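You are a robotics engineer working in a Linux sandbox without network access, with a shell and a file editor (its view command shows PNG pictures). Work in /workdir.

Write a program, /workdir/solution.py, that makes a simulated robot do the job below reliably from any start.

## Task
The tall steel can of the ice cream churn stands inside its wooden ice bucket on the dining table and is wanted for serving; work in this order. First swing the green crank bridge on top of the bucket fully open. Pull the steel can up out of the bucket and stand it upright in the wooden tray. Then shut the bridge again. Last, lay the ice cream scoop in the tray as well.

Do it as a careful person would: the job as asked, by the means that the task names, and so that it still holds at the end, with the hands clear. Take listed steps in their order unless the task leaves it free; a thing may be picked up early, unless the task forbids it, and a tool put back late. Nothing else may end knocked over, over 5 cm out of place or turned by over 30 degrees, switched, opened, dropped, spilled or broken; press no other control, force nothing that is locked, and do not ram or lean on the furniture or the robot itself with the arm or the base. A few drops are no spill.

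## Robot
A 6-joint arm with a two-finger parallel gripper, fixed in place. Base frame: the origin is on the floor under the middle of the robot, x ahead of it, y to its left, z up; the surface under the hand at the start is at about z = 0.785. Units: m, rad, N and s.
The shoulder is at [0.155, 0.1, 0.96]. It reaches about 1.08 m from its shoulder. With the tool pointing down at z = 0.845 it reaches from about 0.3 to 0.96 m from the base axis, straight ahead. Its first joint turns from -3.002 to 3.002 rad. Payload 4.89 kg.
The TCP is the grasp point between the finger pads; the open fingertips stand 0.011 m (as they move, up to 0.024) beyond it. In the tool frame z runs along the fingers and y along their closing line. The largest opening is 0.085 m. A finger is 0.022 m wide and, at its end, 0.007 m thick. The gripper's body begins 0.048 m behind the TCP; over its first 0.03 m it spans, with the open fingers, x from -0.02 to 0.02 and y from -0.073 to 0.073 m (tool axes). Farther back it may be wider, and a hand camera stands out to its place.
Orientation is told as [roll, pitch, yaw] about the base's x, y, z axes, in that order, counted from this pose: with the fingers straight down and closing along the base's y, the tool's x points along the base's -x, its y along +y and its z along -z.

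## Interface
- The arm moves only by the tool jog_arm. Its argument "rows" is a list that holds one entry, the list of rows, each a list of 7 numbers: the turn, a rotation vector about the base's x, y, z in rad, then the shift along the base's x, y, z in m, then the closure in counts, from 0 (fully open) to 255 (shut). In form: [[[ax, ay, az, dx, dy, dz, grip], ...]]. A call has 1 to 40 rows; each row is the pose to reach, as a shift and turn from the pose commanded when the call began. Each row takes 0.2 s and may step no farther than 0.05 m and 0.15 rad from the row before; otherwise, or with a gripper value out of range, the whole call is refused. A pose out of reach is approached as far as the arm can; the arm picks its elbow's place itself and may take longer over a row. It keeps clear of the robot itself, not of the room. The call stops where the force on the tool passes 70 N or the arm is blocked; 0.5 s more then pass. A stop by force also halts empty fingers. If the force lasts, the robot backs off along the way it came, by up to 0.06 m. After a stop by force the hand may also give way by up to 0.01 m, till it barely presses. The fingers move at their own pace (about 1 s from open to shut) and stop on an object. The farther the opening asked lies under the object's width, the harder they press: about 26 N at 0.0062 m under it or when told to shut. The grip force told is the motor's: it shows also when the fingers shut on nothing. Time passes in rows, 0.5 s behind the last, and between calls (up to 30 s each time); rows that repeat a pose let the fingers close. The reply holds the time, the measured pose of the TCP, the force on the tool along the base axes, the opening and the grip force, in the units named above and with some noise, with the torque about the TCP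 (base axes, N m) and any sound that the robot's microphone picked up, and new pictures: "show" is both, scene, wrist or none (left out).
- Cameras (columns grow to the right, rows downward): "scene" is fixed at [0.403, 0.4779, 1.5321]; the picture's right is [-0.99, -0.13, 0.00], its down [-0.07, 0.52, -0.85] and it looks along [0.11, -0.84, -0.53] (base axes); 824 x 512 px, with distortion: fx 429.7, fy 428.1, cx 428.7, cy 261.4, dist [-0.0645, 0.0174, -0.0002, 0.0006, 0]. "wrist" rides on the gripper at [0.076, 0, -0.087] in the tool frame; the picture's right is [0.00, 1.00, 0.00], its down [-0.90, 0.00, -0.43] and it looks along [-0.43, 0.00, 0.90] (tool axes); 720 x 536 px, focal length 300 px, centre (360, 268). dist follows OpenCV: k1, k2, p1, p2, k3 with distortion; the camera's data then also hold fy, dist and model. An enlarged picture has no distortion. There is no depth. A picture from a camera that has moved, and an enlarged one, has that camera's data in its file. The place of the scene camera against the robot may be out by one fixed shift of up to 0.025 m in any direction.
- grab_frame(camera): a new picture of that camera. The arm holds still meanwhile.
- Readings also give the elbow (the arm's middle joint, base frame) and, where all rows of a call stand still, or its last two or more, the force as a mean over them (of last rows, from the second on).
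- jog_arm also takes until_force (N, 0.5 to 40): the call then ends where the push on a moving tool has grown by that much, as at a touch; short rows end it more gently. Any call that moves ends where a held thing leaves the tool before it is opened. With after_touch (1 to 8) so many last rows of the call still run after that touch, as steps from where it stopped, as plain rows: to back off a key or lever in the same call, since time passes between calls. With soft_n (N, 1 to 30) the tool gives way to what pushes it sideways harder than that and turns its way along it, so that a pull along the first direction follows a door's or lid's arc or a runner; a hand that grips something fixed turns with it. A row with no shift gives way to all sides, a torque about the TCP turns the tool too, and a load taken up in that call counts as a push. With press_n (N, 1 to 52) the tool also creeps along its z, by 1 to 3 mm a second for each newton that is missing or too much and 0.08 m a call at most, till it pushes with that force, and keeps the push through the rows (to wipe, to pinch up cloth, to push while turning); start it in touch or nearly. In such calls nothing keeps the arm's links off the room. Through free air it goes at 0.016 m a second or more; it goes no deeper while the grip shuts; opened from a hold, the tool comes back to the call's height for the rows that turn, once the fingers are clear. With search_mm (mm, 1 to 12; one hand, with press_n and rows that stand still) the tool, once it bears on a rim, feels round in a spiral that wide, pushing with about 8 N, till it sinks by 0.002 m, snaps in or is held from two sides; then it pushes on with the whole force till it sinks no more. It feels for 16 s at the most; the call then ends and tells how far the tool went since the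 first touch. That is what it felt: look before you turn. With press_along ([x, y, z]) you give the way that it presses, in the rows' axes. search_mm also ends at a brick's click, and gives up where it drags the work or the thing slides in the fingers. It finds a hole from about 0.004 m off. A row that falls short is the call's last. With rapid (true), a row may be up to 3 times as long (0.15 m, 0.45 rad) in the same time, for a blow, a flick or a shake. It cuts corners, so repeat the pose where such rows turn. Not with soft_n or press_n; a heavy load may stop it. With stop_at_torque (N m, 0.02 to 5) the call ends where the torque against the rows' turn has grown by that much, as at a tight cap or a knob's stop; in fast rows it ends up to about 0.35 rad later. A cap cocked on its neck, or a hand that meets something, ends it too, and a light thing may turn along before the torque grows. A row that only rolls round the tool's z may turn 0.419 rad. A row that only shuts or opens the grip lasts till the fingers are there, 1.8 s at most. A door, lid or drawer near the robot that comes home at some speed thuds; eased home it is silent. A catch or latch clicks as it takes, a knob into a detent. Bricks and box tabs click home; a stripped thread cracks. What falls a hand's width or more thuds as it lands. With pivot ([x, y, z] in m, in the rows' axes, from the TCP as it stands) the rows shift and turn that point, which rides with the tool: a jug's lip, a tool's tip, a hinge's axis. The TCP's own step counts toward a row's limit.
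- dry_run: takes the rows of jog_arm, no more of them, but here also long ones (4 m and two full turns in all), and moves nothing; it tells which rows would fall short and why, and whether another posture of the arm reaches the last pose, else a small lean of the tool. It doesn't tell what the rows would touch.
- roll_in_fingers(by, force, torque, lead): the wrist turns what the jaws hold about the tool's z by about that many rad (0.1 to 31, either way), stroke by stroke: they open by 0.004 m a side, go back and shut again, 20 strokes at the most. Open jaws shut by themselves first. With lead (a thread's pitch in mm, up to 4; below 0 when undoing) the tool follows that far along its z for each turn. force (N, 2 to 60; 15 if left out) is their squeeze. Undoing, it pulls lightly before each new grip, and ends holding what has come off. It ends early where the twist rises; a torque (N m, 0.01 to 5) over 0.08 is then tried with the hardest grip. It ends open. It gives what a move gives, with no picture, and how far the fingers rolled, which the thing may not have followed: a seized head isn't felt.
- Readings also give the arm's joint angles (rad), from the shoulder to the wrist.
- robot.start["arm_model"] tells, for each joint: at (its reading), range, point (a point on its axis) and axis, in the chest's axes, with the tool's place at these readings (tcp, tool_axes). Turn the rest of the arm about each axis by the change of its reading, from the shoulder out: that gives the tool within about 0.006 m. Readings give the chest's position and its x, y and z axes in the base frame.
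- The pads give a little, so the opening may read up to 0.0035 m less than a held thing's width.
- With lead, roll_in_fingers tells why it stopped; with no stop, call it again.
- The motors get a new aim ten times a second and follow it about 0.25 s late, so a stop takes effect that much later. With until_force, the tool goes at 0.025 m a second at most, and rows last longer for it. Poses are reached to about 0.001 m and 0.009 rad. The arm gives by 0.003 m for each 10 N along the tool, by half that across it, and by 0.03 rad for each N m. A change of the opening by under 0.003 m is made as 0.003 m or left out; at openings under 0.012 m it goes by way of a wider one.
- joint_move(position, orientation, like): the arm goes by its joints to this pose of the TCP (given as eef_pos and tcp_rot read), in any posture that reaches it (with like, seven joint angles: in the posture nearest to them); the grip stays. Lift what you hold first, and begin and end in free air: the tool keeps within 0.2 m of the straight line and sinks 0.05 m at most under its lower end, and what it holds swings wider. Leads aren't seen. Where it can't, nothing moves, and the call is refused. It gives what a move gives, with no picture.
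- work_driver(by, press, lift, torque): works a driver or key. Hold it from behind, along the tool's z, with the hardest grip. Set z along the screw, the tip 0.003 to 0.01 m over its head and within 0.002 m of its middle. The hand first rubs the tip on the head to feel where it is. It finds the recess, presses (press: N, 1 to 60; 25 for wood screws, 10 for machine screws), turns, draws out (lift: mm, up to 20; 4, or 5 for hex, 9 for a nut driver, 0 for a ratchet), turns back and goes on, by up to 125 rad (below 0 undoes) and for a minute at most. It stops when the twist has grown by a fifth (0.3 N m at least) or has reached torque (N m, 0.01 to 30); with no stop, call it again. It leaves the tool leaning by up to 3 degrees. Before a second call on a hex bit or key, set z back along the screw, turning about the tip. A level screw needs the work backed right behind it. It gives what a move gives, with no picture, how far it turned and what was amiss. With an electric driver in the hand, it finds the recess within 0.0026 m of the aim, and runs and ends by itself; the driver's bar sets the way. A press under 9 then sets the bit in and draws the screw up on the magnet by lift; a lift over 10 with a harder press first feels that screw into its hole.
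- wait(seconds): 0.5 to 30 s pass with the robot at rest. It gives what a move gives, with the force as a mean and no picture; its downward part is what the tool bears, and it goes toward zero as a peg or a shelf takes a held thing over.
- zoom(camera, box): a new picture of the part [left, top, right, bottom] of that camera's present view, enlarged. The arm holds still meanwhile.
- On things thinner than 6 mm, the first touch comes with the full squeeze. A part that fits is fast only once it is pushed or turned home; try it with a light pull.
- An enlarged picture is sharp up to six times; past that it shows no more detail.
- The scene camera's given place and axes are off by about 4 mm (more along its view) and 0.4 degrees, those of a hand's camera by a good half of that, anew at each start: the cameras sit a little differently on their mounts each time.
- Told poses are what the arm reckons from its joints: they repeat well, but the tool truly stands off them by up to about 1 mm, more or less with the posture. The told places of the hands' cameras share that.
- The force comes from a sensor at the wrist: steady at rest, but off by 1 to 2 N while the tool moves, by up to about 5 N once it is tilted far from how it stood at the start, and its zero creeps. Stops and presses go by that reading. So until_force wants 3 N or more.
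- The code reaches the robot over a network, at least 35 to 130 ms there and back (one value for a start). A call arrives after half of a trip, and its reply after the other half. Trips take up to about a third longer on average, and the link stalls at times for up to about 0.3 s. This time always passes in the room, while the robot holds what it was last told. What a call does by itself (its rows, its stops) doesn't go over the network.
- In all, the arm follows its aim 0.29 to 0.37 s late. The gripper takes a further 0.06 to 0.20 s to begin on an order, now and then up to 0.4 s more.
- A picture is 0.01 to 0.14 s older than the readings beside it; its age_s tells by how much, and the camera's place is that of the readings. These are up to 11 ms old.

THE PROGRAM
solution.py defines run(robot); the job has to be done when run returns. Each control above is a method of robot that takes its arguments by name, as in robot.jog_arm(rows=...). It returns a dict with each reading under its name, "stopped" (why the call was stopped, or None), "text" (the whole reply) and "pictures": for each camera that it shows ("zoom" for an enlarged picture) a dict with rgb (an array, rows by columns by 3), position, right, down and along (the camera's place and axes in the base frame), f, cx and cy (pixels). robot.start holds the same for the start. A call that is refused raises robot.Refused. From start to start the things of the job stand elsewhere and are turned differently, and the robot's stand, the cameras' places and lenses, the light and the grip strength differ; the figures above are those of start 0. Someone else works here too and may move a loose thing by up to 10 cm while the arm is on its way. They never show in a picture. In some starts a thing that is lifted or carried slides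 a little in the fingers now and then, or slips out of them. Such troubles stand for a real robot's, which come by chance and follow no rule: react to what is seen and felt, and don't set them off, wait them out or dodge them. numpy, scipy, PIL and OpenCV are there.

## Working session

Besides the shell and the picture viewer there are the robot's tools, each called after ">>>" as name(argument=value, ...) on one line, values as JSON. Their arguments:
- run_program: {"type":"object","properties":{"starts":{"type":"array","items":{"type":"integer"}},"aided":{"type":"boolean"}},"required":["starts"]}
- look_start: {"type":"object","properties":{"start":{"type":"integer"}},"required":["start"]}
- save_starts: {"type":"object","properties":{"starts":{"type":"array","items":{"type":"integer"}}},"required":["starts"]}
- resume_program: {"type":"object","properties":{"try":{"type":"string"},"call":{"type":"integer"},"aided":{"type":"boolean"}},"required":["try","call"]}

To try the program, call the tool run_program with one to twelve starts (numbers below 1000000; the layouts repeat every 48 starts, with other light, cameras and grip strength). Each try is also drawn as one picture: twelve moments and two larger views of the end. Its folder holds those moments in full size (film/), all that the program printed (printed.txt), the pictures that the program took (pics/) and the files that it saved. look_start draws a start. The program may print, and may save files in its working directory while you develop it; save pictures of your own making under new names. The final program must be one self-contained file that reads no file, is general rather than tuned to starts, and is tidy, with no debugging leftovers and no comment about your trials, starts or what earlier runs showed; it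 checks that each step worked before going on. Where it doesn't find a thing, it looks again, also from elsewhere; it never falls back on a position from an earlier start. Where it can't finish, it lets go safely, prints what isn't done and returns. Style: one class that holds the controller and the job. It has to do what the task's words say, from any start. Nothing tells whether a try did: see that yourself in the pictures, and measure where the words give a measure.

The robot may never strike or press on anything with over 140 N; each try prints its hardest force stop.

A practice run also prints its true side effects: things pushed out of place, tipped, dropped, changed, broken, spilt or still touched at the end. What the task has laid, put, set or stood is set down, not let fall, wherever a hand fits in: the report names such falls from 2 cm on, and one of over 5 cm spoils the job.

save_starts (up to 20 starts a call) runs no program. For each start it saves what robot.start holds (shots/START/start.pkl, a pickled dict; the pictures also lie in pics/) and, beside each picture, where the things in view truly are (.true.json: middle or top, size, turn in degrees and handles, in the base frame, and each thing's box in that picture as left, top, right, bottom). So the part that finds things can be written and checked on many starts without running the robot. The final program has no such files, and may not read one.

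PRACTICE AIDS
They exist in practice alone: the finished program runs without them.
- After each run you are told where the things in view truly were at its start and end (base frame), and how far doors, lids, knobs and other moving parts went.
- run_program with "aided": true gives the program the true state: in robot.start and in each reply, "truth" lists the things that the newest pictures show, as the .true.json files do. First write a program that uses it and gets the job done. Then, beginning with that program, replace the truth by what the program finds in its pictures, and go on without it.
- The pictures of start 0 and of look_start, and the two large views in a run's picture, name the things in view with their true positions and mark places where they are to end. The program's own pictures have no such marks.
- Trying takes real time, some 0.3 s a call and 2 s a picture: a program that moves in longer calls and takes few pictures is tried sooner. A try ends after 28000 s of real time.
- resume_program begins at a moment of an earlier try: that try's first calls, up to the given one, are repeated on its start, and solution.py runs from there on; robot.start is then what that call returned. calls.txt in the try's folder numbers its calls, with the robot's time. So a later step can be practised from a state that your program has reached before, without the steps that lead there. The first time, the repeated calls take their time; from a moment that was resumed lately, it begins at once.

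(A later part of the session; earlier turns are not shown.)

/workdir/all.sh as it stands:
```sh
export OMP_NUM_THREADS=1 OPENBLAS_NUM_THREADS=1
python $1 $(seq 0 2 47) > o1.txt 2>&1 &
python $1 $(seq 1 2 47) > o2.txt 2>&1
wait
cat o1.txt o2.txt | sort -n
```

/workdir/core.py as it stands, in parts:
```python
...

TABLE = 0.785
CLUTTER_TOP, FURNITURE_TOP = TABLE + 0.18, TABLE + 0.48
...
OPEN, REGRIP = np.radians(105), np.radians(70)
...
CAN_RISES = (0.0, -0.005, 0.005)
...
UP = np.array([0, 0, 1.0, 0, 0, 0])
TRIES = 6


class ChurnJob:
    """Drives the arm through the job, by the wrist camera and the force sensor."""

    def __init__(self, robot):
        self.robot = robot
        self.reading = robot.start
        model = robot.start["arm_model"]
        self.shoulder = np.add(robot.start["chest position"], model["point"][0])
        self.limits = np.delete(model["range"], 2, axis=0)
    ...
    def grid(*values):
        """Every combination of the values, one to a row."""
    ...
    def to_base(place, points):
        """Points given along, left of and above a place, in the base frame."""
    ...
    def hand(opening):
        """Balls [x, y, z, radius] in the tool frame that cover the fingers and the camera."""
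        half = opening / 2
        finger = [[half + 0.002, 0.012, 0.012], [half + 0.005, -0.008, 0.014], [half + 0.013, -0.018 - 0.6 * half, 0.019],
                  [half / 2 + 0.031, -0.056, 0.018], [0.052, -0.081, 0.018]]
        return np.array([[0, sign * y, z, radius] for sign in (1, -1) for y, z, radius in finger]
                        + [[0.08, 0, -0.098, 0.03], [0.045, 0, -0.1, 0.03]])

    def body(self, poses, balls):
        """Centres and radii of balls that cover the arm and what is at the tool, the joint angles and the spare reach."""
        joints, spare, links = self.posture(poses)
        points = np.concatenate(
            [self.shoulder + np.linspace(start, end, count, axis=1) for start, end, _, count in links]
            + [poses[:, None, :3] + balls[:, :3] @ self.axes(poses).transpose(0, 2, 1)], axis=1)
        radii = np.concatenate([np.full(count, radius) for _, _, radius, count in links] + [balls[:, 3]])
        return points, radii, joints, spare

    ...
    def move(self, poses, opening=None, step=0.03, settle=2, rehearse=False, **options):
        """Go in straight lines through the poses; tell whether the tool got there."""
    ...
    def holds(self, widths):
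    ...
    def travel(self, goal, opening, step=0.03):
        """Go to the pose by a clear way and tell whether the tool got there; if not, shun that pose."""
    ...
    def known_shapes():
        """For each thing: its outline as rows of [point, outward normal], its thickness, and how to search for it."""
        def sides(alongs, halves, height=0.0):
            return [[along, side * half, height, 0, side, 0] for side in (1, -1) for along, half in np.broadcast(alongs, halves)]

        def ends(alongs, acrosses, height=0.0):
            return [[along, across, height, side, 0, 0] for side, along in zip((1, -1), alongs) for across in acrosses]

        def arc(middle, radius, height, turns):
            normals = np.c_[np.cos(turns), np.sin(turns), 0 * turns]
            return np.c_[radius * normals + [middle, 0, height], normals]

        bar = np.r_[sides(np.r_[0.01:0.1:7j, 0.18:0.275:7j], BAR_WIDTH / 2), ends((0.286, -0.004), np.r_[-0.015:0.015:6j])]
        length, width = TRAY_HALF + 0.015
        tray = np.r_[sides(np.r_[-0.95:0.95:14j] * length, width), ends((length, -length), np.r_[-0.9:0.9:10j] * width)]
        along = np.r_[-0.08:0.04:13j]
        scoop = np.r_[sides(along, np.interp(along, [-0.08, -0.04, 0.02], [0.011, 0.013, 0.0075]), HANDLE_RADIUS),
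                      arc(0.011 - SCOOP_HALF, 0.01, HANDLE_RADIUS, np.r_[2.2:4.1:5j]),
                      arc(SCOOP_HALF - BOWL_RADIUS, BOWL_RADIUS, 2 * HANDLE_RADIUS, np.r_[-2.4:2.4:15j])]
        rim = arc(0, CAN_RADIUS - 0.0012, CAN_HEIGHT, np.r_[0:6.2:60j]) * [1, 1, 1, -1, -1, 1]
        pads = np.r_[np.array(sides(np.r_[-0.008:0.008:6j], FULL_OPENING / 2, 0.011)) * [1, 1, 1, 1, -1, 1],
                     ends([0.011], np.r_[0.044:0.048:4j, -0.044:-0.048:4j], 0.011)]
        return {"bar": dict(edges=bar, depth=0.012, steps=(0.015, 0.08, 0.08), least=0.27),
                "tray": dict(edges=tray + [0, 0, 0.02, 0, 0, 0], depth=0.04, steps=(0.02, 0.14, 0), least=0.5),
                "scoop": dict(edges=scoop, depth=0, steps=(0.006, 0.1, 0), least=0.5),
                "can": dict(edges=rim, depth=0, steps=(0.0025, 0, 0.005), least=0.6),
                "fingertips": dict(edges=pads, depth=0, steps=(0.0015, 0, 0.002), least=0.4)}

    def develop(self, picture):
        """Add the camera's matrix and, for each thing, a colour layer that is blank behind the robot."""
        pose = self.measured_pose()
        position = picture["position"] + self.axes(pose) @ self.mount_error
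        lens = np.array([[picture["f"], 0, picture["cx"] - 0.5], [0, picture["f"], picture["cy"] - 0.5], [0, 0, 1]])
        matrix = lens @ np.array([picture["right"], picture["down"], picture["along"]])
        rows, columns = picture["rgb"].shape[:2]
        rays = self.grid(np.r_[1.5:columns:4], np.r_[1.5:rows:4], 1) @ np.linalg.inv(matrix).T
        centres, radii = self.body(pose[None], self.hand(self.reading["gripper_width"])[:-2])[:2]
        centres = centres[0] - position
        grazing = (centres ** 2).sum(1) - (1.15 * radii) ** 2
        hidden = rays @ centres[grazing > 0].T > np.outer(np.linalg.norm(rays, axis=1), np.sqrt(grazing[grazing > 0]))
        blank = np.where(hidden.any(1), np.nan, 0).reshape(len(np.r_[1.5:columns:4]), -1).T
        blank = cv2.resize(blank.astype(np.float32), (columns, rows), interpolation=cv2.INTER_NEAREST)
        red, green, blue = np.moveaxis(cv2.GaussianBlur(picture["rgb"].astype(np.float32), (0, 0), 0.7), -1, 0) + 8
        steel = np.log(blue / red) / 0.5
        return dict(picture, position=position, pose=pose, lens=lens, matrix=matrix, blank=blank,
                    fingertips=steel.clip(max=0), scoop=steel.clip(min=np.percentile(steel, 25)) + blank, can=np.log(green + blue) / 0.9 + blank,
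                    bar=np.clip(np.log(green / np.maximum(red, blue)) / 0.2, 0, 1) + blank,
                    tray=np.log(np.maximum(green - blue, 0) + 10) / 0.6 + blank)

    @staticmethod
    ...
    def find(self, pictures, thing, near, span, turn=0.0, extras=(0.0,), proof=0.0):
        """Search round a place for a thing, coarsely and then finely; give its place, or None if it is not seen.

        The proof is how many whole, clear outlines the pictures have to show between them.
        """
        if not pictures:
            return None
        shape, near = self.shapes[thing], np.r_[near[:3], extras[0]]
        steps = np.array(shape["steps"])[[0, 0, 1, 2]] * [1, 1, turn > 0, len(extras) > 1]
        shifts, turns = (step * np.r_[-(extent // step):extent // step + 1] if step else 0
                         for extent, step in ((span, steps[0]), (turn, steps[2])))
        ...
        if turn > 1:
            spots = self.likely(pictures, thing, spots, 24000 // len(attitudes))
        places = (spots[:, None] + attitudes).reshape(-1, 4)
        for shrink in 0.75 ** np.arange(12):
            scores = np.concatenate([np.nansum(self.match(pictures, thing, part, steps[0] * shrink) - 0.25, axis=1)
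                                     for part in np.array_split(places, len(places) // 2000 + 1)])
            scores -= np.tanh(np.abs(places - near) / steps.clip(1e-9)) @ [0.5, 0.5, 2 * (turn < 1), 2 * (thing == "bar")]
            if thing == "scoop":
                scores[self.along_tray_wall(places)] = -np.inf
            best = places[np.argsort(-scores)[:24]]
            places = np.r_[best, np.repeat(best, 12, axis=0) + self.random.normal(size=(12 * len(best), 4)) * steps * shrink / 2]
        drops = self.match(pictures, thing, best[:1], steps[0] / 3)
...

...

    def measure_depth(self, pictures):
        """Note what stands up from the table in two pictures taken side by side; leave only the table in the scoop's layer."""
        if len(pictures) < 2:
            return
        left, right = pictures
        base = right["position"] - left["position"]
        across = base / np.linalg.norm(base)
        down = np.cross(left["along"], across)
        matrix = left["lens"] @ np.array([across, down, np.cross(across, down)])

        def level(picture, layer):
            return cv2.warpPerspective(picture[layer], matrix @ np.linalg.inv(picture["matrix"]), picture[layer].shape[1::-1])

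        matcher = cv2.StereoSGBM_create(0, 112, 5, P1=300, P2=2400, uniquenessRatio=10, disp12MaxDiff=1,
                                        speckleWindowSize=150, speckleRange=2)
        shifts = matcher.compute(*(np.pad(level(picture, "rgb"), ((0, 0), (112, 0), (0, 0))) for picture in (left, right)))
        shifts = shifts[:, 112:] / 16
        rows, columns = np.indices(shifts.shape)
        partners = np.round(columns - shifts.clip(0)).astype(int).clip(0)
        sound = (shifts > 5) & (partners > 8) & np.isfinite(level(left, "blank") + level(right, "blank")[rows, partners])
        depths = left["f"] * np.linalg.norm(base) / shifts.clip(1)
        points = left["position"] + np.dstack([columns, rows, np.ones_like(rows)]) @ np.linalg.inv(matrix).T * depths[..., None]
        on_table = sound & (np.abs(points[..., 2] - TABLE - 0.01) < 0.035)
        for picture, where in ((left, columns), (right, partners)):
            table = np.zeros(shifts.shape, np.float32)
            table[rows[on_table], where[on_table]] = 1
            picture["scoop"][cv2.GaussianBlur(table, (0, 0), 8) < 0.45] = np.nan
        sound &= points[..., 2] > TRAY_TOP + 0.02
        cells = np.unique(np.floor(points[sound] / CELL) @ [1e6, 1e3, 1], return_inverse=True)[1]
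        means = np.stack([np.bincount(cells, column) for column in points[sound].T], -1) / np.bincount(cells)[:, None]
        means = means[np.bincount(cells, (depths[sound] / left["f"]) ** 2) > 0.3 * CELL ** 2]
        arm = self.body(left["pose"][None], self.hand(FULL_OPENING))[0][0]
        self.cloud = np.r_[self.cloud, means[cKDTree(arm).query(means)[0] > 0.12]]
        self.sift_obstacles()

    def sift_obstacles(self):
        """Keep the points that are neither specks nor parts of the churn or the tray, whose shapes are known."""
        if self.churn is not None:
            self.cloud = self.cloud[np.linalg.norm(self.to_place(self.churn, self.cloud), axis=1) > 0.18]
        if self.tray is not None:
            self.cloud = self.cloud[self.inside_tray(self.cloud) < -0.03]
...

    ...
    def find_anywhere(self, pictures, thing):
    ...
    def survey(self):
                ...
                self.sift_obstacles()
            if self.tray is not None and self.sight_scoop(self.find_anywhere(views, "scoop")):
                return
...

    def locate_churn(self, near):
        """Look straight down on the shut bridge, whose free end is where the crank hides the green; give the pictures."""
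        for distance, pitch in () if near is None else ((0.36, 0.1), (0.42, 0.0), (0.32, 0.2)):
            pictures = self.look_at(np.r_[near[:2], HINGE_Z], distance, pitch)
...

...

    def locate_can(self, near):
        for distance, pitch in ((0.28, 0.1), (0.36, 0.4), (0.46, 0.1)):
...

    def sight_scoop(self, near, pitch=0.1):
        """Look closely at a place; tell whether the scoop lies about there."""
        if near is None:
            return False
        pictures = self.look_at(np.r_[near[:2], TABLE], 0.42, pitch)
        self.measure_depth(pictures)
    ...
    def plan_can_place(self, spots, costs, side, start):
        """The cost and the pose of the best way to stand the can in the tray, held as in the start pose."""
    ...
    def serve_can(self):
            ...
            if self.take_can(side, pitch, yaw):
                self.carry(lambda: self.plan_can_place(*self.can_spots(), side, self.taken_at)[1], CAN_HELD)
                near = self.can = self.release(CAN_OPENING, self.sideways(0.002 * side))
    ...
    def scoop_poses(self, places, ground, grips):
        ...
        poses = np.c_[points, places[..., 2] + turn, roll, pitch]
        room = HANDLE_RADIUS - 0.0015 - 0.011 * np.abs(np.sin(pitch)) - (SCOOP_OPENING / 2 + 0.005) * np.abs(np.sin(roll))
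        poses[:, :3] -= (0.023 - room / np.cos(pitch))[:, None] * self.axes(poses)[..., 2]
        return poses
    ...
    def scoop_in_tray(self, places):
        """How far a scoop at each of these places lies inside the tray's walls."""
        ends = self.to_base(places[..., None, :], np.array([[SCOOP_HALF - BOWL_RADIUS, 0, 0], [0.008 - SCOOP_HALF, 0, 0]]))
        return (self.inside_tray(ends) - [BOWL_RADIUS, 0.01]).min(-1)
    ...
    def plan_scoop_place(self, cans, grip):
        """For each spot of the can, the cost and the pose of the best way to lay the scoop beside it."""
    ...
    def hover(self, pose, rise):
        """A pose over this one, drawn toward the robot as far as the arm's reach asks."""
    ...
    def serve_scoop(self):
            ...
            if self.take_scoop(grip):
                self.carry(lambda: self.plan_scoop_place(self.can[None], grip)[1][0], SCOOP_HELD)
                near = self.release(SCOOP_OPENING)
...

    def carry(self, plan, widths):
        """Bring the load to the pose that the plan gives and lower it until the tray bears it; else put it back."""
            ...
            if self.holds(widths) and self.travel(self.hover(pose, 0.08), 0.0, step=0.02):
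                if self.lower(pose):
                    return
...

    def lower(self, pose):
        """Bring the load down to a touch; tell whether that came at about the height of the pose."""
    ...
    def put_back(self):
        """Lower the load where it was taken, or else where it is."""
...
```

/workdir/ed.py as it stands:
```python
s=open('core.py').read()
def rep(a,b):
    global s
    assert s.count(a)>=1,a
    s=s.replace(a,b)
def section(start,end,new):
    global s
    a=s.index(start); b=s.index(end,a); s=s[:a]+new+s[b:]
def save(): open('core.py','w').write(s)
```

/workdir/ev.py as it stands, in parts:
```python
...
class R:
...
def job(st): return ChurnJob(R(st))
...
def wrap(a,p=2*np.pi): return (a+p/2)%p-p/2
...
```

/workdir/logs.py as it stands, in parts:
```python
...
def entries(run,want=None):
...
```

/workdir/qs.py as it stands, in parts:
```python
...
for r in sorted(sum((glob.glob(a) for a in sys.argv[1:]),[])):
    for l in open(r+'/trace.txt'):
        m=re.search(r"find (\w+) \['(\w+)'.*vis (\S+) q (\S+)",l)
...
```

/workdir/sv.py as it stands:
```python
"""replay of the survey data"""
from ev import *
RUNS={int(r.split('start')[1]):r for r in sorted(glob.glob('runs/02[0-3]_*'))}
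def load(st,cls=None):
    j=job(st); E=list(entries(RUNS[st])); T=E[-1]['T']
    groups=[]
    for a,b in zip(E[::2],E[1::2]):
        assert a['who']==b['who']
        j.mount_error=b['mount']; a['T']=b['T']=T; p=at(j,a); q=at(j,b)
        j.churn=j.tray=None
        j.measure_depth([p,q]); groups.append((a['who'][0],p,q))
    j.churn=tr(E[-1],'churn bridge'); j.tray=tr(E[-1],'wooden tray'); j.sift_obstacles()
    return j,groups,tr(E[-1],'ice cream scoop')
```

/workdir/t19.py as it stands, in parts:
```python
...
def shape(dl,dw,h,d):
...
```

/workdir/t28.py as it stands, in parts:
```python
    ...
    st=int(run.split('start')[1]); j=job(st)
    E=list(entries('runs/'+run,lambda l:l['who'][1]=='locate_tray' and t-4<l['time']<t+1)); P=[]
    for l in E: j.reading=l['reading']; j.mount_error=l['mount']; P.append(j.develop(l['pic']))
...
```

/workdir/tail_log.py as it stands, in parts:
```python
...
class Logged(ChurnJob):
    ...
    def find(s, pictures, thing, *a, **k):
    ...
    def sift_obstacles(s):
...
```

```bash
cd /workdir && cat > t29.py <<'E'
"""replays the close searches of logged runs from displaced guesses"""
from ev import *
import re,os
RUNS=sorted(glob.glob(os.environ.get('RUNS','runs/02[4-6]_*'))); KINDS=os.environ.get('KINDS','locate_tray locate_can locate_bridge sight_scoop').split()
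rng=np.random.default_rng(1)
for k in map(int,sys.argv[1:]):
    if k>=len(RUNS): break
    run=RUNS[k]; st=int(run.split('start')[1]); j=job(st); res=[]
    for l in open(run+'/trace.txt'):
        m=re.search(r"(\d+) find (\w+) \['(\w+)'.*?\] \[(.*?)\]",l)
        if m and 'NONE' not in l: res.append((int(m[1]),m[3],np.array(m[4].split(),float)))
    E=list(entries(run,lambda l:l['who'][0]=='look_at' and l['who'][1] in KINDS)); out=[]; n=0
    for a,b in zip(E[::2],E[1::2]):
        kind=b['who'][1]; R=[r for t,w,r in res if w==kind and -1<t-b['time']<3]
        if kind=='locate_tray': R=[b['tray']]
        if not R: continue
        true=R[-1]; P=[]; j.churn,j.tray,j.mount_error=b['churn'],b['tray'],b['mount']
        for l in (a,b): j.reading=l['reading']; P.append(j.develop(l['pic']))
        if kind=='sight_scoop': j.measure_depth(P)
        for seed in range(2):
            near=true+np.r_[rng.uniform(-0.06,0.06,2),rng.uniform(-0.2,0.2),0]; n+=1
            if kind=='locate_tray': got=j.find(P,'tray',near,0.2,np.pi/2)
            elif kind=='locate_can': got=j.find(P,'can',near,0.112,extras=CAN_RISES)
            elif kind=='sight_scoop': got=j.find(P,'scoop',near,0.16,np.pi,proof=1.25)
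            else: got=j.find(P,'bar',near,0.1,0.3,np.r_[b['angle'],0:OPEN:20j])
            best=j.quality[2]; d=np.hypot(*(best-true)[:2]); turn=abs(wrap(best[2]-true[2],np.pi if kind=='locate_tray' else 2*np.pi))*(kind!='locate_can')
            if got is None or d>0.012 or turn>0.1 or abs(best[3]-true[3])>0.07: out.append('%s@%d %s d%.0f t%.2f x%.2f q%.2f'%(kind[6:],b['time'],'NONE' if got is None else 'WRONG',d*1000,turn,best[3]-true[3],j.quality[1]))
    print(st,n,' | '.join(out),flush=True)
E
time bash all.sh t29.py | awk 'NF>2'
```

```text
98 34 _bridge@93 WRONG d21 t0.09 x0.00 q0.67 | _tray@377 WRONG d81 t0.00 x0.00 q0.72
109 32 _bridge@103 WRONG d15 t0.08 x-0.00 q0.72 | _bridge@260 WRONG d16 t0.07 x-0.01 q0.79 | _bridge@311 WRONG d4 t0.02 x-0.08 q0.87 | _bridge@311 WRONG d3 t0.02 x-0.07 q0.87
112 36 _bridge@103 WRONG d13 t0.08 x0.04 q0.81 | _bridge@103 WRONG d15 t0.09 x0.05 q0.80
113 28 _bridge@101 WRONG d23 t0.13 x-0.01 q0.75 | _bridge@101 WRONG d25 t0.14 x-0.01 q0.74 | _bridge@192 WRONG d23 t0.13 x-0.01 q0.77 | _bridge@192 WRONG d23 t0.14 x-0.02 q0.78
114 28 _tray@167 WRONG d32 t0.02 x0.00 q0.68
115 28 _bridge@100 WRONG d13 t0.07 x-0.00 q0.76 | _bridge@100 WRONG d21 t0.13 x-0.02 q0.75 | _bridge@189 WRONG d26 t0.16 x-0.02 q0.74 | _bridge@189 WRONG d19 t0.11 x-0.01 q0.75 | _bridge@238 WRONG d3 t0.02 x-0.07 q0.86 | _bridge@238 WRONG d3 t0.02 x-0.08 q0.85
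116 32 _bridge@89 WRONG d17 t0.09 x0.00 q0.72 | _bridge@227 WRONG d22 t0.12 x-0.01 q0.73
117 38 _bridge@91 WRONG d12 t0.06 x-0.01 q0.83 | _bridge@91 WRONG d18 t0.10 x-0.02 q0.81 | _bridge@228 WRONG d19 t0.12 x-0.02 q0.77 | _bridge@228 WRONG d17 t0.11 x-0.01 q0.77
118 34 _bridge@200 WRONG d25 t0.13 x-0.01 q0.72
real	4m27.724s
user	8m20.379s
sys	0m3.109s
```

```bash
cd /workdir && cat > e1.py <<'E'
from ed import *
rep("steps=(0.02, 0.14, 0), least=0.5)","steps=(0.012, 0.09, 0), least=0.6)")
rep("places = np.r_[best, np.repeat(best, 12, axis=0) + self.random.normal(size=(12 * len(best), 4)) * steps * shrink / 2]",
"""jitter = self.random.normal(size=(12 * len(best), 4)) * steps * shrink / 2
            places = np.r_[[near], best, np.repeat(best, 12, axis=0) + jitter]""")
save()
E
python e1.py; cat > t30.py <<'E'
from sv import *
for st in map(int,sys.argv[1:]):
    st+=48
    j,G,true=load(st); V=[p for w,p,q in G if w=='look_over'][1:]; C=[p for w,p,q in G if w=='look_at'][:1]; out=[]; tray=j.tray
    for P in (V[:2],V[:3]+C,V[:3]+C):
        t=time.time(); got=j.find_anywhere(P,'tray'); vis,q,best=j.quality
        ok=np.hypot(*(best[:2]-tray[:2]))<0.015 and got is not None
        out.append('%s q%.2f v%.1f %.1fs'%('ok ' if ok else 'BAD',q,vis,time.time()-t))
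    print(st,' | '.join(out),flush=True)
E
bash all.sh t30.py > r30.txt; grep BAD r30.txt; sort -k3 r30.txt | head -3; time KINDS=locate_tray bash all.sh t29.py | awk 'NF>2'
```

```text
59 ok  q0.80 v1.8 0.5s | ok  q0.84 v3.3 1.0s | ok  q0.84 v3.3 1.0s
88 ok  q0.80 v1.9 0.6s | ok  q0.86 v3.5 1.0s | ok  q0.86 v3.5 1.0s
89 ok  q0.81 v1.9 0.6s | ok  q0.86 v3.4 1.1s | ok  q0.86 v3.4 1.1s
real	1m19.952s
user	2m32.574s
sys	0m0.625s
```

```bash
cd /workdir && cat > e1.py <<'E'
from ed import *
rep("steps=(0.006, 0.1, 0), least=0.5)","steps=(0.006, 0.1, 0), least=0.45)")
rep("TRIES = 6","TRIES = 8")
section('    def carry(self, plan, widths):','    def lower(self, pose):','''    def carry(self, thing, plan, widths):
        """Bring the load to the pose that the plan gives and lower it until the tray bears it; else put it back."""
        for _ in range(3):
            if not self.holds(widths):
                break
            pose = plan()
            if self.travel(self.hover(pose, 0.08), 0.0, step=0.02):
                if self.lower(pose) and self.holds(widths):
                    return
                self.shunned.append(pose)
                self.move(self.hover(pose, 0.08), step=0.015)
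                break
        if self.holds(widths):
            print(f"The {thing} could not be set down in the tray; putting it back.")
            self.put_back()
        else:
            print(f"The {thing} slipped out of the fingers.")
            self.shunned.append(self.taken_at)

''')
rep('self.carry(lambda: self.plan_can_place(','self.carry("can", lambda: self.plan_can_place(')
rep('self.carry(lambda: self.plan_scoop_place(','self.carry("scoop", lambda: self.plan_scoop_place(')
save()
E
python e1.py; awk 'length>120{print FILENAME":"FNR": "length}' core.py | tr '\n' ' '; python -m pyflakes core.py 2>&1 | head; python -m pycodestyle --version
```

```text
core.py:161: 122 core.py:167: 122 core.py:330: 129 core.py:339: 123 core.py:372: 145 core.py:432: 122 core.py:453: 127 core.py:463: 126 core.py:467: 123 core.py:471: 121 core.py:473: 128 core.py:520: 122 core.py:738: 122 core.py:748: 123 
python3.13: No module named pyflakes
python3.13: No module named pycodestyle
```

```bash
cd /workdir && cat > e1.py <<'E'
from ed import *
rep("if self.lower(pose) and self.holds(widths):","if self.lower(pose):")
section('TABLE = 0.785','class ChurnJob:','''# Heights: the table, the most that small things and chairs stand over it, and the floors of tray and bucket.
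TABLE = 0.785
CLUTTER_TOP, FURNITURE_TOP = TABLE + 0.18, TABLE + 0.48
FLOOR = 0.009

# The robot. The camera is in the tool frame; the mast and its head are counted from the shoulder.
UPPER_ARM, FOREARM, SIDE_OFFSET, WRIST_OFFSET, HAND_LENGTH = 0.425, 0.392, 0.134, 0.1, 0.242
CAMERA = np.array([0.076, 0.0, -0.087])
FOREARM_BALLS, HAND_BALLS, CAMERA_BALL = slice(11, 26), slice(30, None), 45
FULL_OPENING, WRIST_FOLD = 0.085, 2.6
MAST, MAST_RADIUS = np.array([-0.15, -0.18]), 0.065
MAST_HEAD, MAST_HEAD_RADIUS = np.array([-0.09, -0.18, 0.59]), 0.1

# Depth from two pictures: how far apart they are taken, the widest shift in pixels, and the obstacles' grain.
BASELINE, MAX_SHIFT, CELL = 0.06, 112, 0.015

# The things' sizes. The boxes cover the bar, the gear case and the crank: along, across and over the bar.
BUCKET_RADIUS, BUCKET_TOP = 0.12, TABLE + 0.2
HINGE_OFFSET, HINGE_Z = 0.14, TABLE + 0.208
BAR_LENGTH, BAR_WIDTH = 0.285, 0.04
BRIDGE_BOXES = np.array([
    [[-0.01, -0.02, -0.007], [0.286, 0.02, 0.007]],
    [[0.11, -0.03, -0.012], [0.17, 0.03, 0.03]],
    [[0.125, -0.014, 0.0], [0.235, 0.014, 0.062]],
    [[0.205, -0.015, 0.0], [0.235, 0.015, 0.145]]])
OPEN, REGRIP = np.radians(105), np.radians(70)
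CAN_RADIUS, CAN_HEIGHT, DASHER_HEIGHT = 0.049, 0.165, 0.19
TRAY_HALF, TRAY_TOP = np.array([0.165, 0.12]), TABLE + 0.04
SCOOP_HALF, HANDLE_RADIUS, BOWL_RADIUS, SCOOP_GRIP = 0.095, 0.013, 0.024, -0.028

# The fingers' openings on the way to each thing, and the widths between which they hold it.
BAR_OPENING, CAN_OPENING, SCOOP_OPENING = 0.062, 0.02, 0.046
BAR_HELD, CAN_HELD, SCOOP_HELD = (0.033, 0.045), (0.0007, 0.013), (0.012, 0.032)

CAN_RISES = (0.0, -0.005, 0.005)
YAWS = np.radians(np.arange(0, 360, 15))
UP = np.array([0, 0, 1.0, 0, 0, 0])
TRIES = 8


''')
rep('''        finger = [[half + 0.002, 0.012, 0.012], [half + 0.005, -0.008, 0.014], [half + 0.013, -0.018 - 0.6 * half, 0.019],
                  [half / 2 + 0.031, -0.056, 0.018], [0.052, -0.081, 0.018]]''','''        finger = [[half + 0.002, 0.012, 0.012], [half + 0.005, -0.008, 0.014],
                  [half + 0.013, -0.018 - 0.6 * half, 0.019], [half / 2 + 0.031, -0.056, 0.018], [0.052, -0.081, 0.018]]''')
rep('"""Centres and radii of balls that cover the arm and what is at the tool, the joint angles and the spare reach."""','"""Centres and radii of the arm\'s balls and of those at the tool, the joint angles and the spare reach."""')
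rep('''            return [[along, side * half, height, 0, side, 0] for side in (1, -1) for along, half in np.broadcast(alongs, halves)]''','''            return [[along, side * half, height, 0, side, 0]
                    for side in (1, -1) for along, half in np.broadcast(alongs, halves)]''')
rep('''        bar = np.r_[sides(np.r_[0.01:0.1:7j, 0.18:0.275:7j], BAR_WIDTH / 2), ends((0.286, -0.004), np.r_[-0.015:0.015:6j])]''','''        bar = np.r_[sides(np.r_[0.01:0.1:7j, 0.18:0.275:7j], BAR_WIDTH / 2),
                    ends((0.286, -0.004), np.r_[-0.015:0.015:6j])]''')
rep('''        return dict(picture, position=position, pose=pose, lens=lens, matrix=matrix, blank=blank,
                    fingertips=steel.clip(max=0), scoop=steel.clip(min=np.percentile(steel, 25)) + blank, can=np.log(green + blue) / 0.9 + blank,
''','''        return dict(picture, position=position, pose=pose, lens=lens, matrix=matrix, blank=blank,
                    fingertips=steel.clip(max=0),
                    scoop=steel.clip(min=np.percentile(steel, 25)) + blank,
                    can=np.log(green + blue) / 0.9 + blank,
''')
rep('''            scores -= np.tanh(np.abs(places - near) / steps.clip(1e-9)) @ [0.5, 0.5, 2 * (turn < 1), 2 * (thing == "bar")]
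''','''            scores -= np.tanh(np.abs(places - near) / steps.clip(1e-9)) @ trust
''')
rep('''        places = (spots[:, None] + attitudes).reshape(-1, 4)
''','''        places = (spots[:, None] + attitudes).reshape(-1, 4)
        trust = [0.5, 0.5, 2 * (turn < 1), 2 * (thing == "bar")]
''')
section('    def measure_depth(self, pictures):','    def sift_obstacles(self):','''    def measure_depth(self, pictures):
        """Note the obstacles in two pictures taken side by side, and blank all but the table in the scoop's layer."""
        if len(pictures) < 2:
            return
        left, right = pictures
        base = right["position"] - left["position"]
        across = base / np.linalg.norm(base)
        down = np.cross(left["along"], across)
        matrix = left["lens"] @ np.array([across, down, np.cross(across, down)])

        def level(picture, layer):
            warp = matrix @ np.linalg.inv(picture["matrix"])
            return cv2.warpPerspective(picture[layer], warp, picture[layer].shape[1::-1])

        matcher = cv2.StereoSGBM_create(0, MAX_SHIFT, 5, P1=300, P2=2400, uniquenessRatio=10, disp12MaxDiff=1,
                                        speckleWindowSize=150, speckleRange=2)
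        padded = [np.pad(level(picture, "rgb"), ((0, 0), (MAX_SHIFT, 0), (0, 0))) for picture in pictures]
        shifts = matcher.compute(*padded)[:, MAX_SHIFT:] / 16
        rows, columns = np.indices(shifts.shape)
        partners = np.round(columns - shifts.clip(0)).astype(int).clip(0)
        sound = np.isfinite(level(left, "blank") + level(right, "blank")[rows, partners])
        sound &= (shifts > 5) & (partners > 8)
        depths = left["f"] * np.linalg.norm(base) / shifts.clip(1)
        rays = np.dstack([columns, rows, np.ones_like(rows)]) @ np.linalg.inv(matrix).T
        points = left["position"] + rays * depths[..., None]

        on_table = sound & (np.abs(points[..., 2] - TABLE - 0.01) < 0.035)
        for picture, where in ((left, columns), (right, partners)):
            table = np.zeros(shifts.shape, np.float32)
            table[rows[on_table], where[on_table]] = 1
            picture["scoop"][cv2.GaussianBlur(table, (0, 0), 8) < 0.45] = np.nan

        sound &= points[..., 2] > TRAY_TOP + 0.02
        cells = np.unique(np.floor(points[sound] / CELL) @ [1e6, 1e3, 1], return_inverse=True)[1]
        means = np.stack([np.bincount(cells, column) for column in points[sound].T], -1) / np.bincount(cells)[:, None]
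        means = means[np.bincount(cells, (depths[sound] / left["f"]) ** 2) > 0.3 * CELL ** 2]
        arm = self.body(left["pose"][None], self.hand(FULL_OPENING))[0][0]
        self.cloud = np.r_[self.cloud, means[cKDTree(arm).query(means)[0] > 0.12]]
        self.sift_obstacles()

''')
rep('"""Look straight down on the shut bridge, whose free end is where the crank hides the green; give the pictures."""','"""Look down on the shut bridge, whose free end is where the crank hides the green; give the pictures."""')
rep('''        for distance, pitch in () if near is None else ((0.36, 0.1), (0.42, 0.0), (0.32, 0.2)):''','''        if near is None:
            return []
        for distance, pitch in ((0.36, 0.1), (0.42, 0.0), (0.32, 0.2)):''')
rep('''        room = HANDLE_RADIUS - 0.0015 - 0.011 * np.abs(np.sin(pitch)) - (SCOOP_OPENING / 2 + 0.005) * np.abs(np.sin(roll))
''','''        dip = 0.011 * np.abs(np.sin(pitch)) + (SCOOP_OPENING / 2 + 0.005) * np.abs(np.sin(roll))
        room = HANDLE_RADIUS - 0.0015 - dip
''')
rep('''        ends = self.to_base(places[..., None, :], np.array([[SCOOP_HALF - BOWL_RADIUS, 0, 0], [0.008 - SCOOP_HALF, 0, 0]]))''','''        ends = self.to_base(places[..., None, :], self.grid([SCOOP_HALF - BOWL_RADIUS, 0.008 - SCOOP_HALF], 0, 0))''')
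save()
E
python e1.py; awk 'length>120{print FNR": "$0}' core.py; OMP_NUM_THREADS=1 python fake.py 0 12 | cut -c1-250; python t22.py 0; cat core.py tail_log.py > solution.py
```

```text
0 14s rows 628 can@[ 0.425 -0.182] pitch 15; scoop@[ 0.287 -0.198] 300 flip 0 rp [0. 0.] pickroll 0 along -0.028 | 
12 14s rows 770 can@[ 0.393 -0.143] pitch 15; scoop@[ 0.288 -0.221] 135 flip 1 rp [ 11. -15.] pickroll 0 along -0.012 | 
48 ok  q0.71 v2.0  | ok  q0.71 v3.0  | ok  q0.71 v4.0  | close 2.00 0.87 | false 2.00 0.87 [ 0.28 -0.22]
```

```bash
cd /workdir && wc -l core.py tail_log.py solution.py && cat core.py tail_log.py | diff - solution.py && echo same
```

```text
   922 core.py
    86 tail_log.py
  1008 solution.py
  2016 total
same
```

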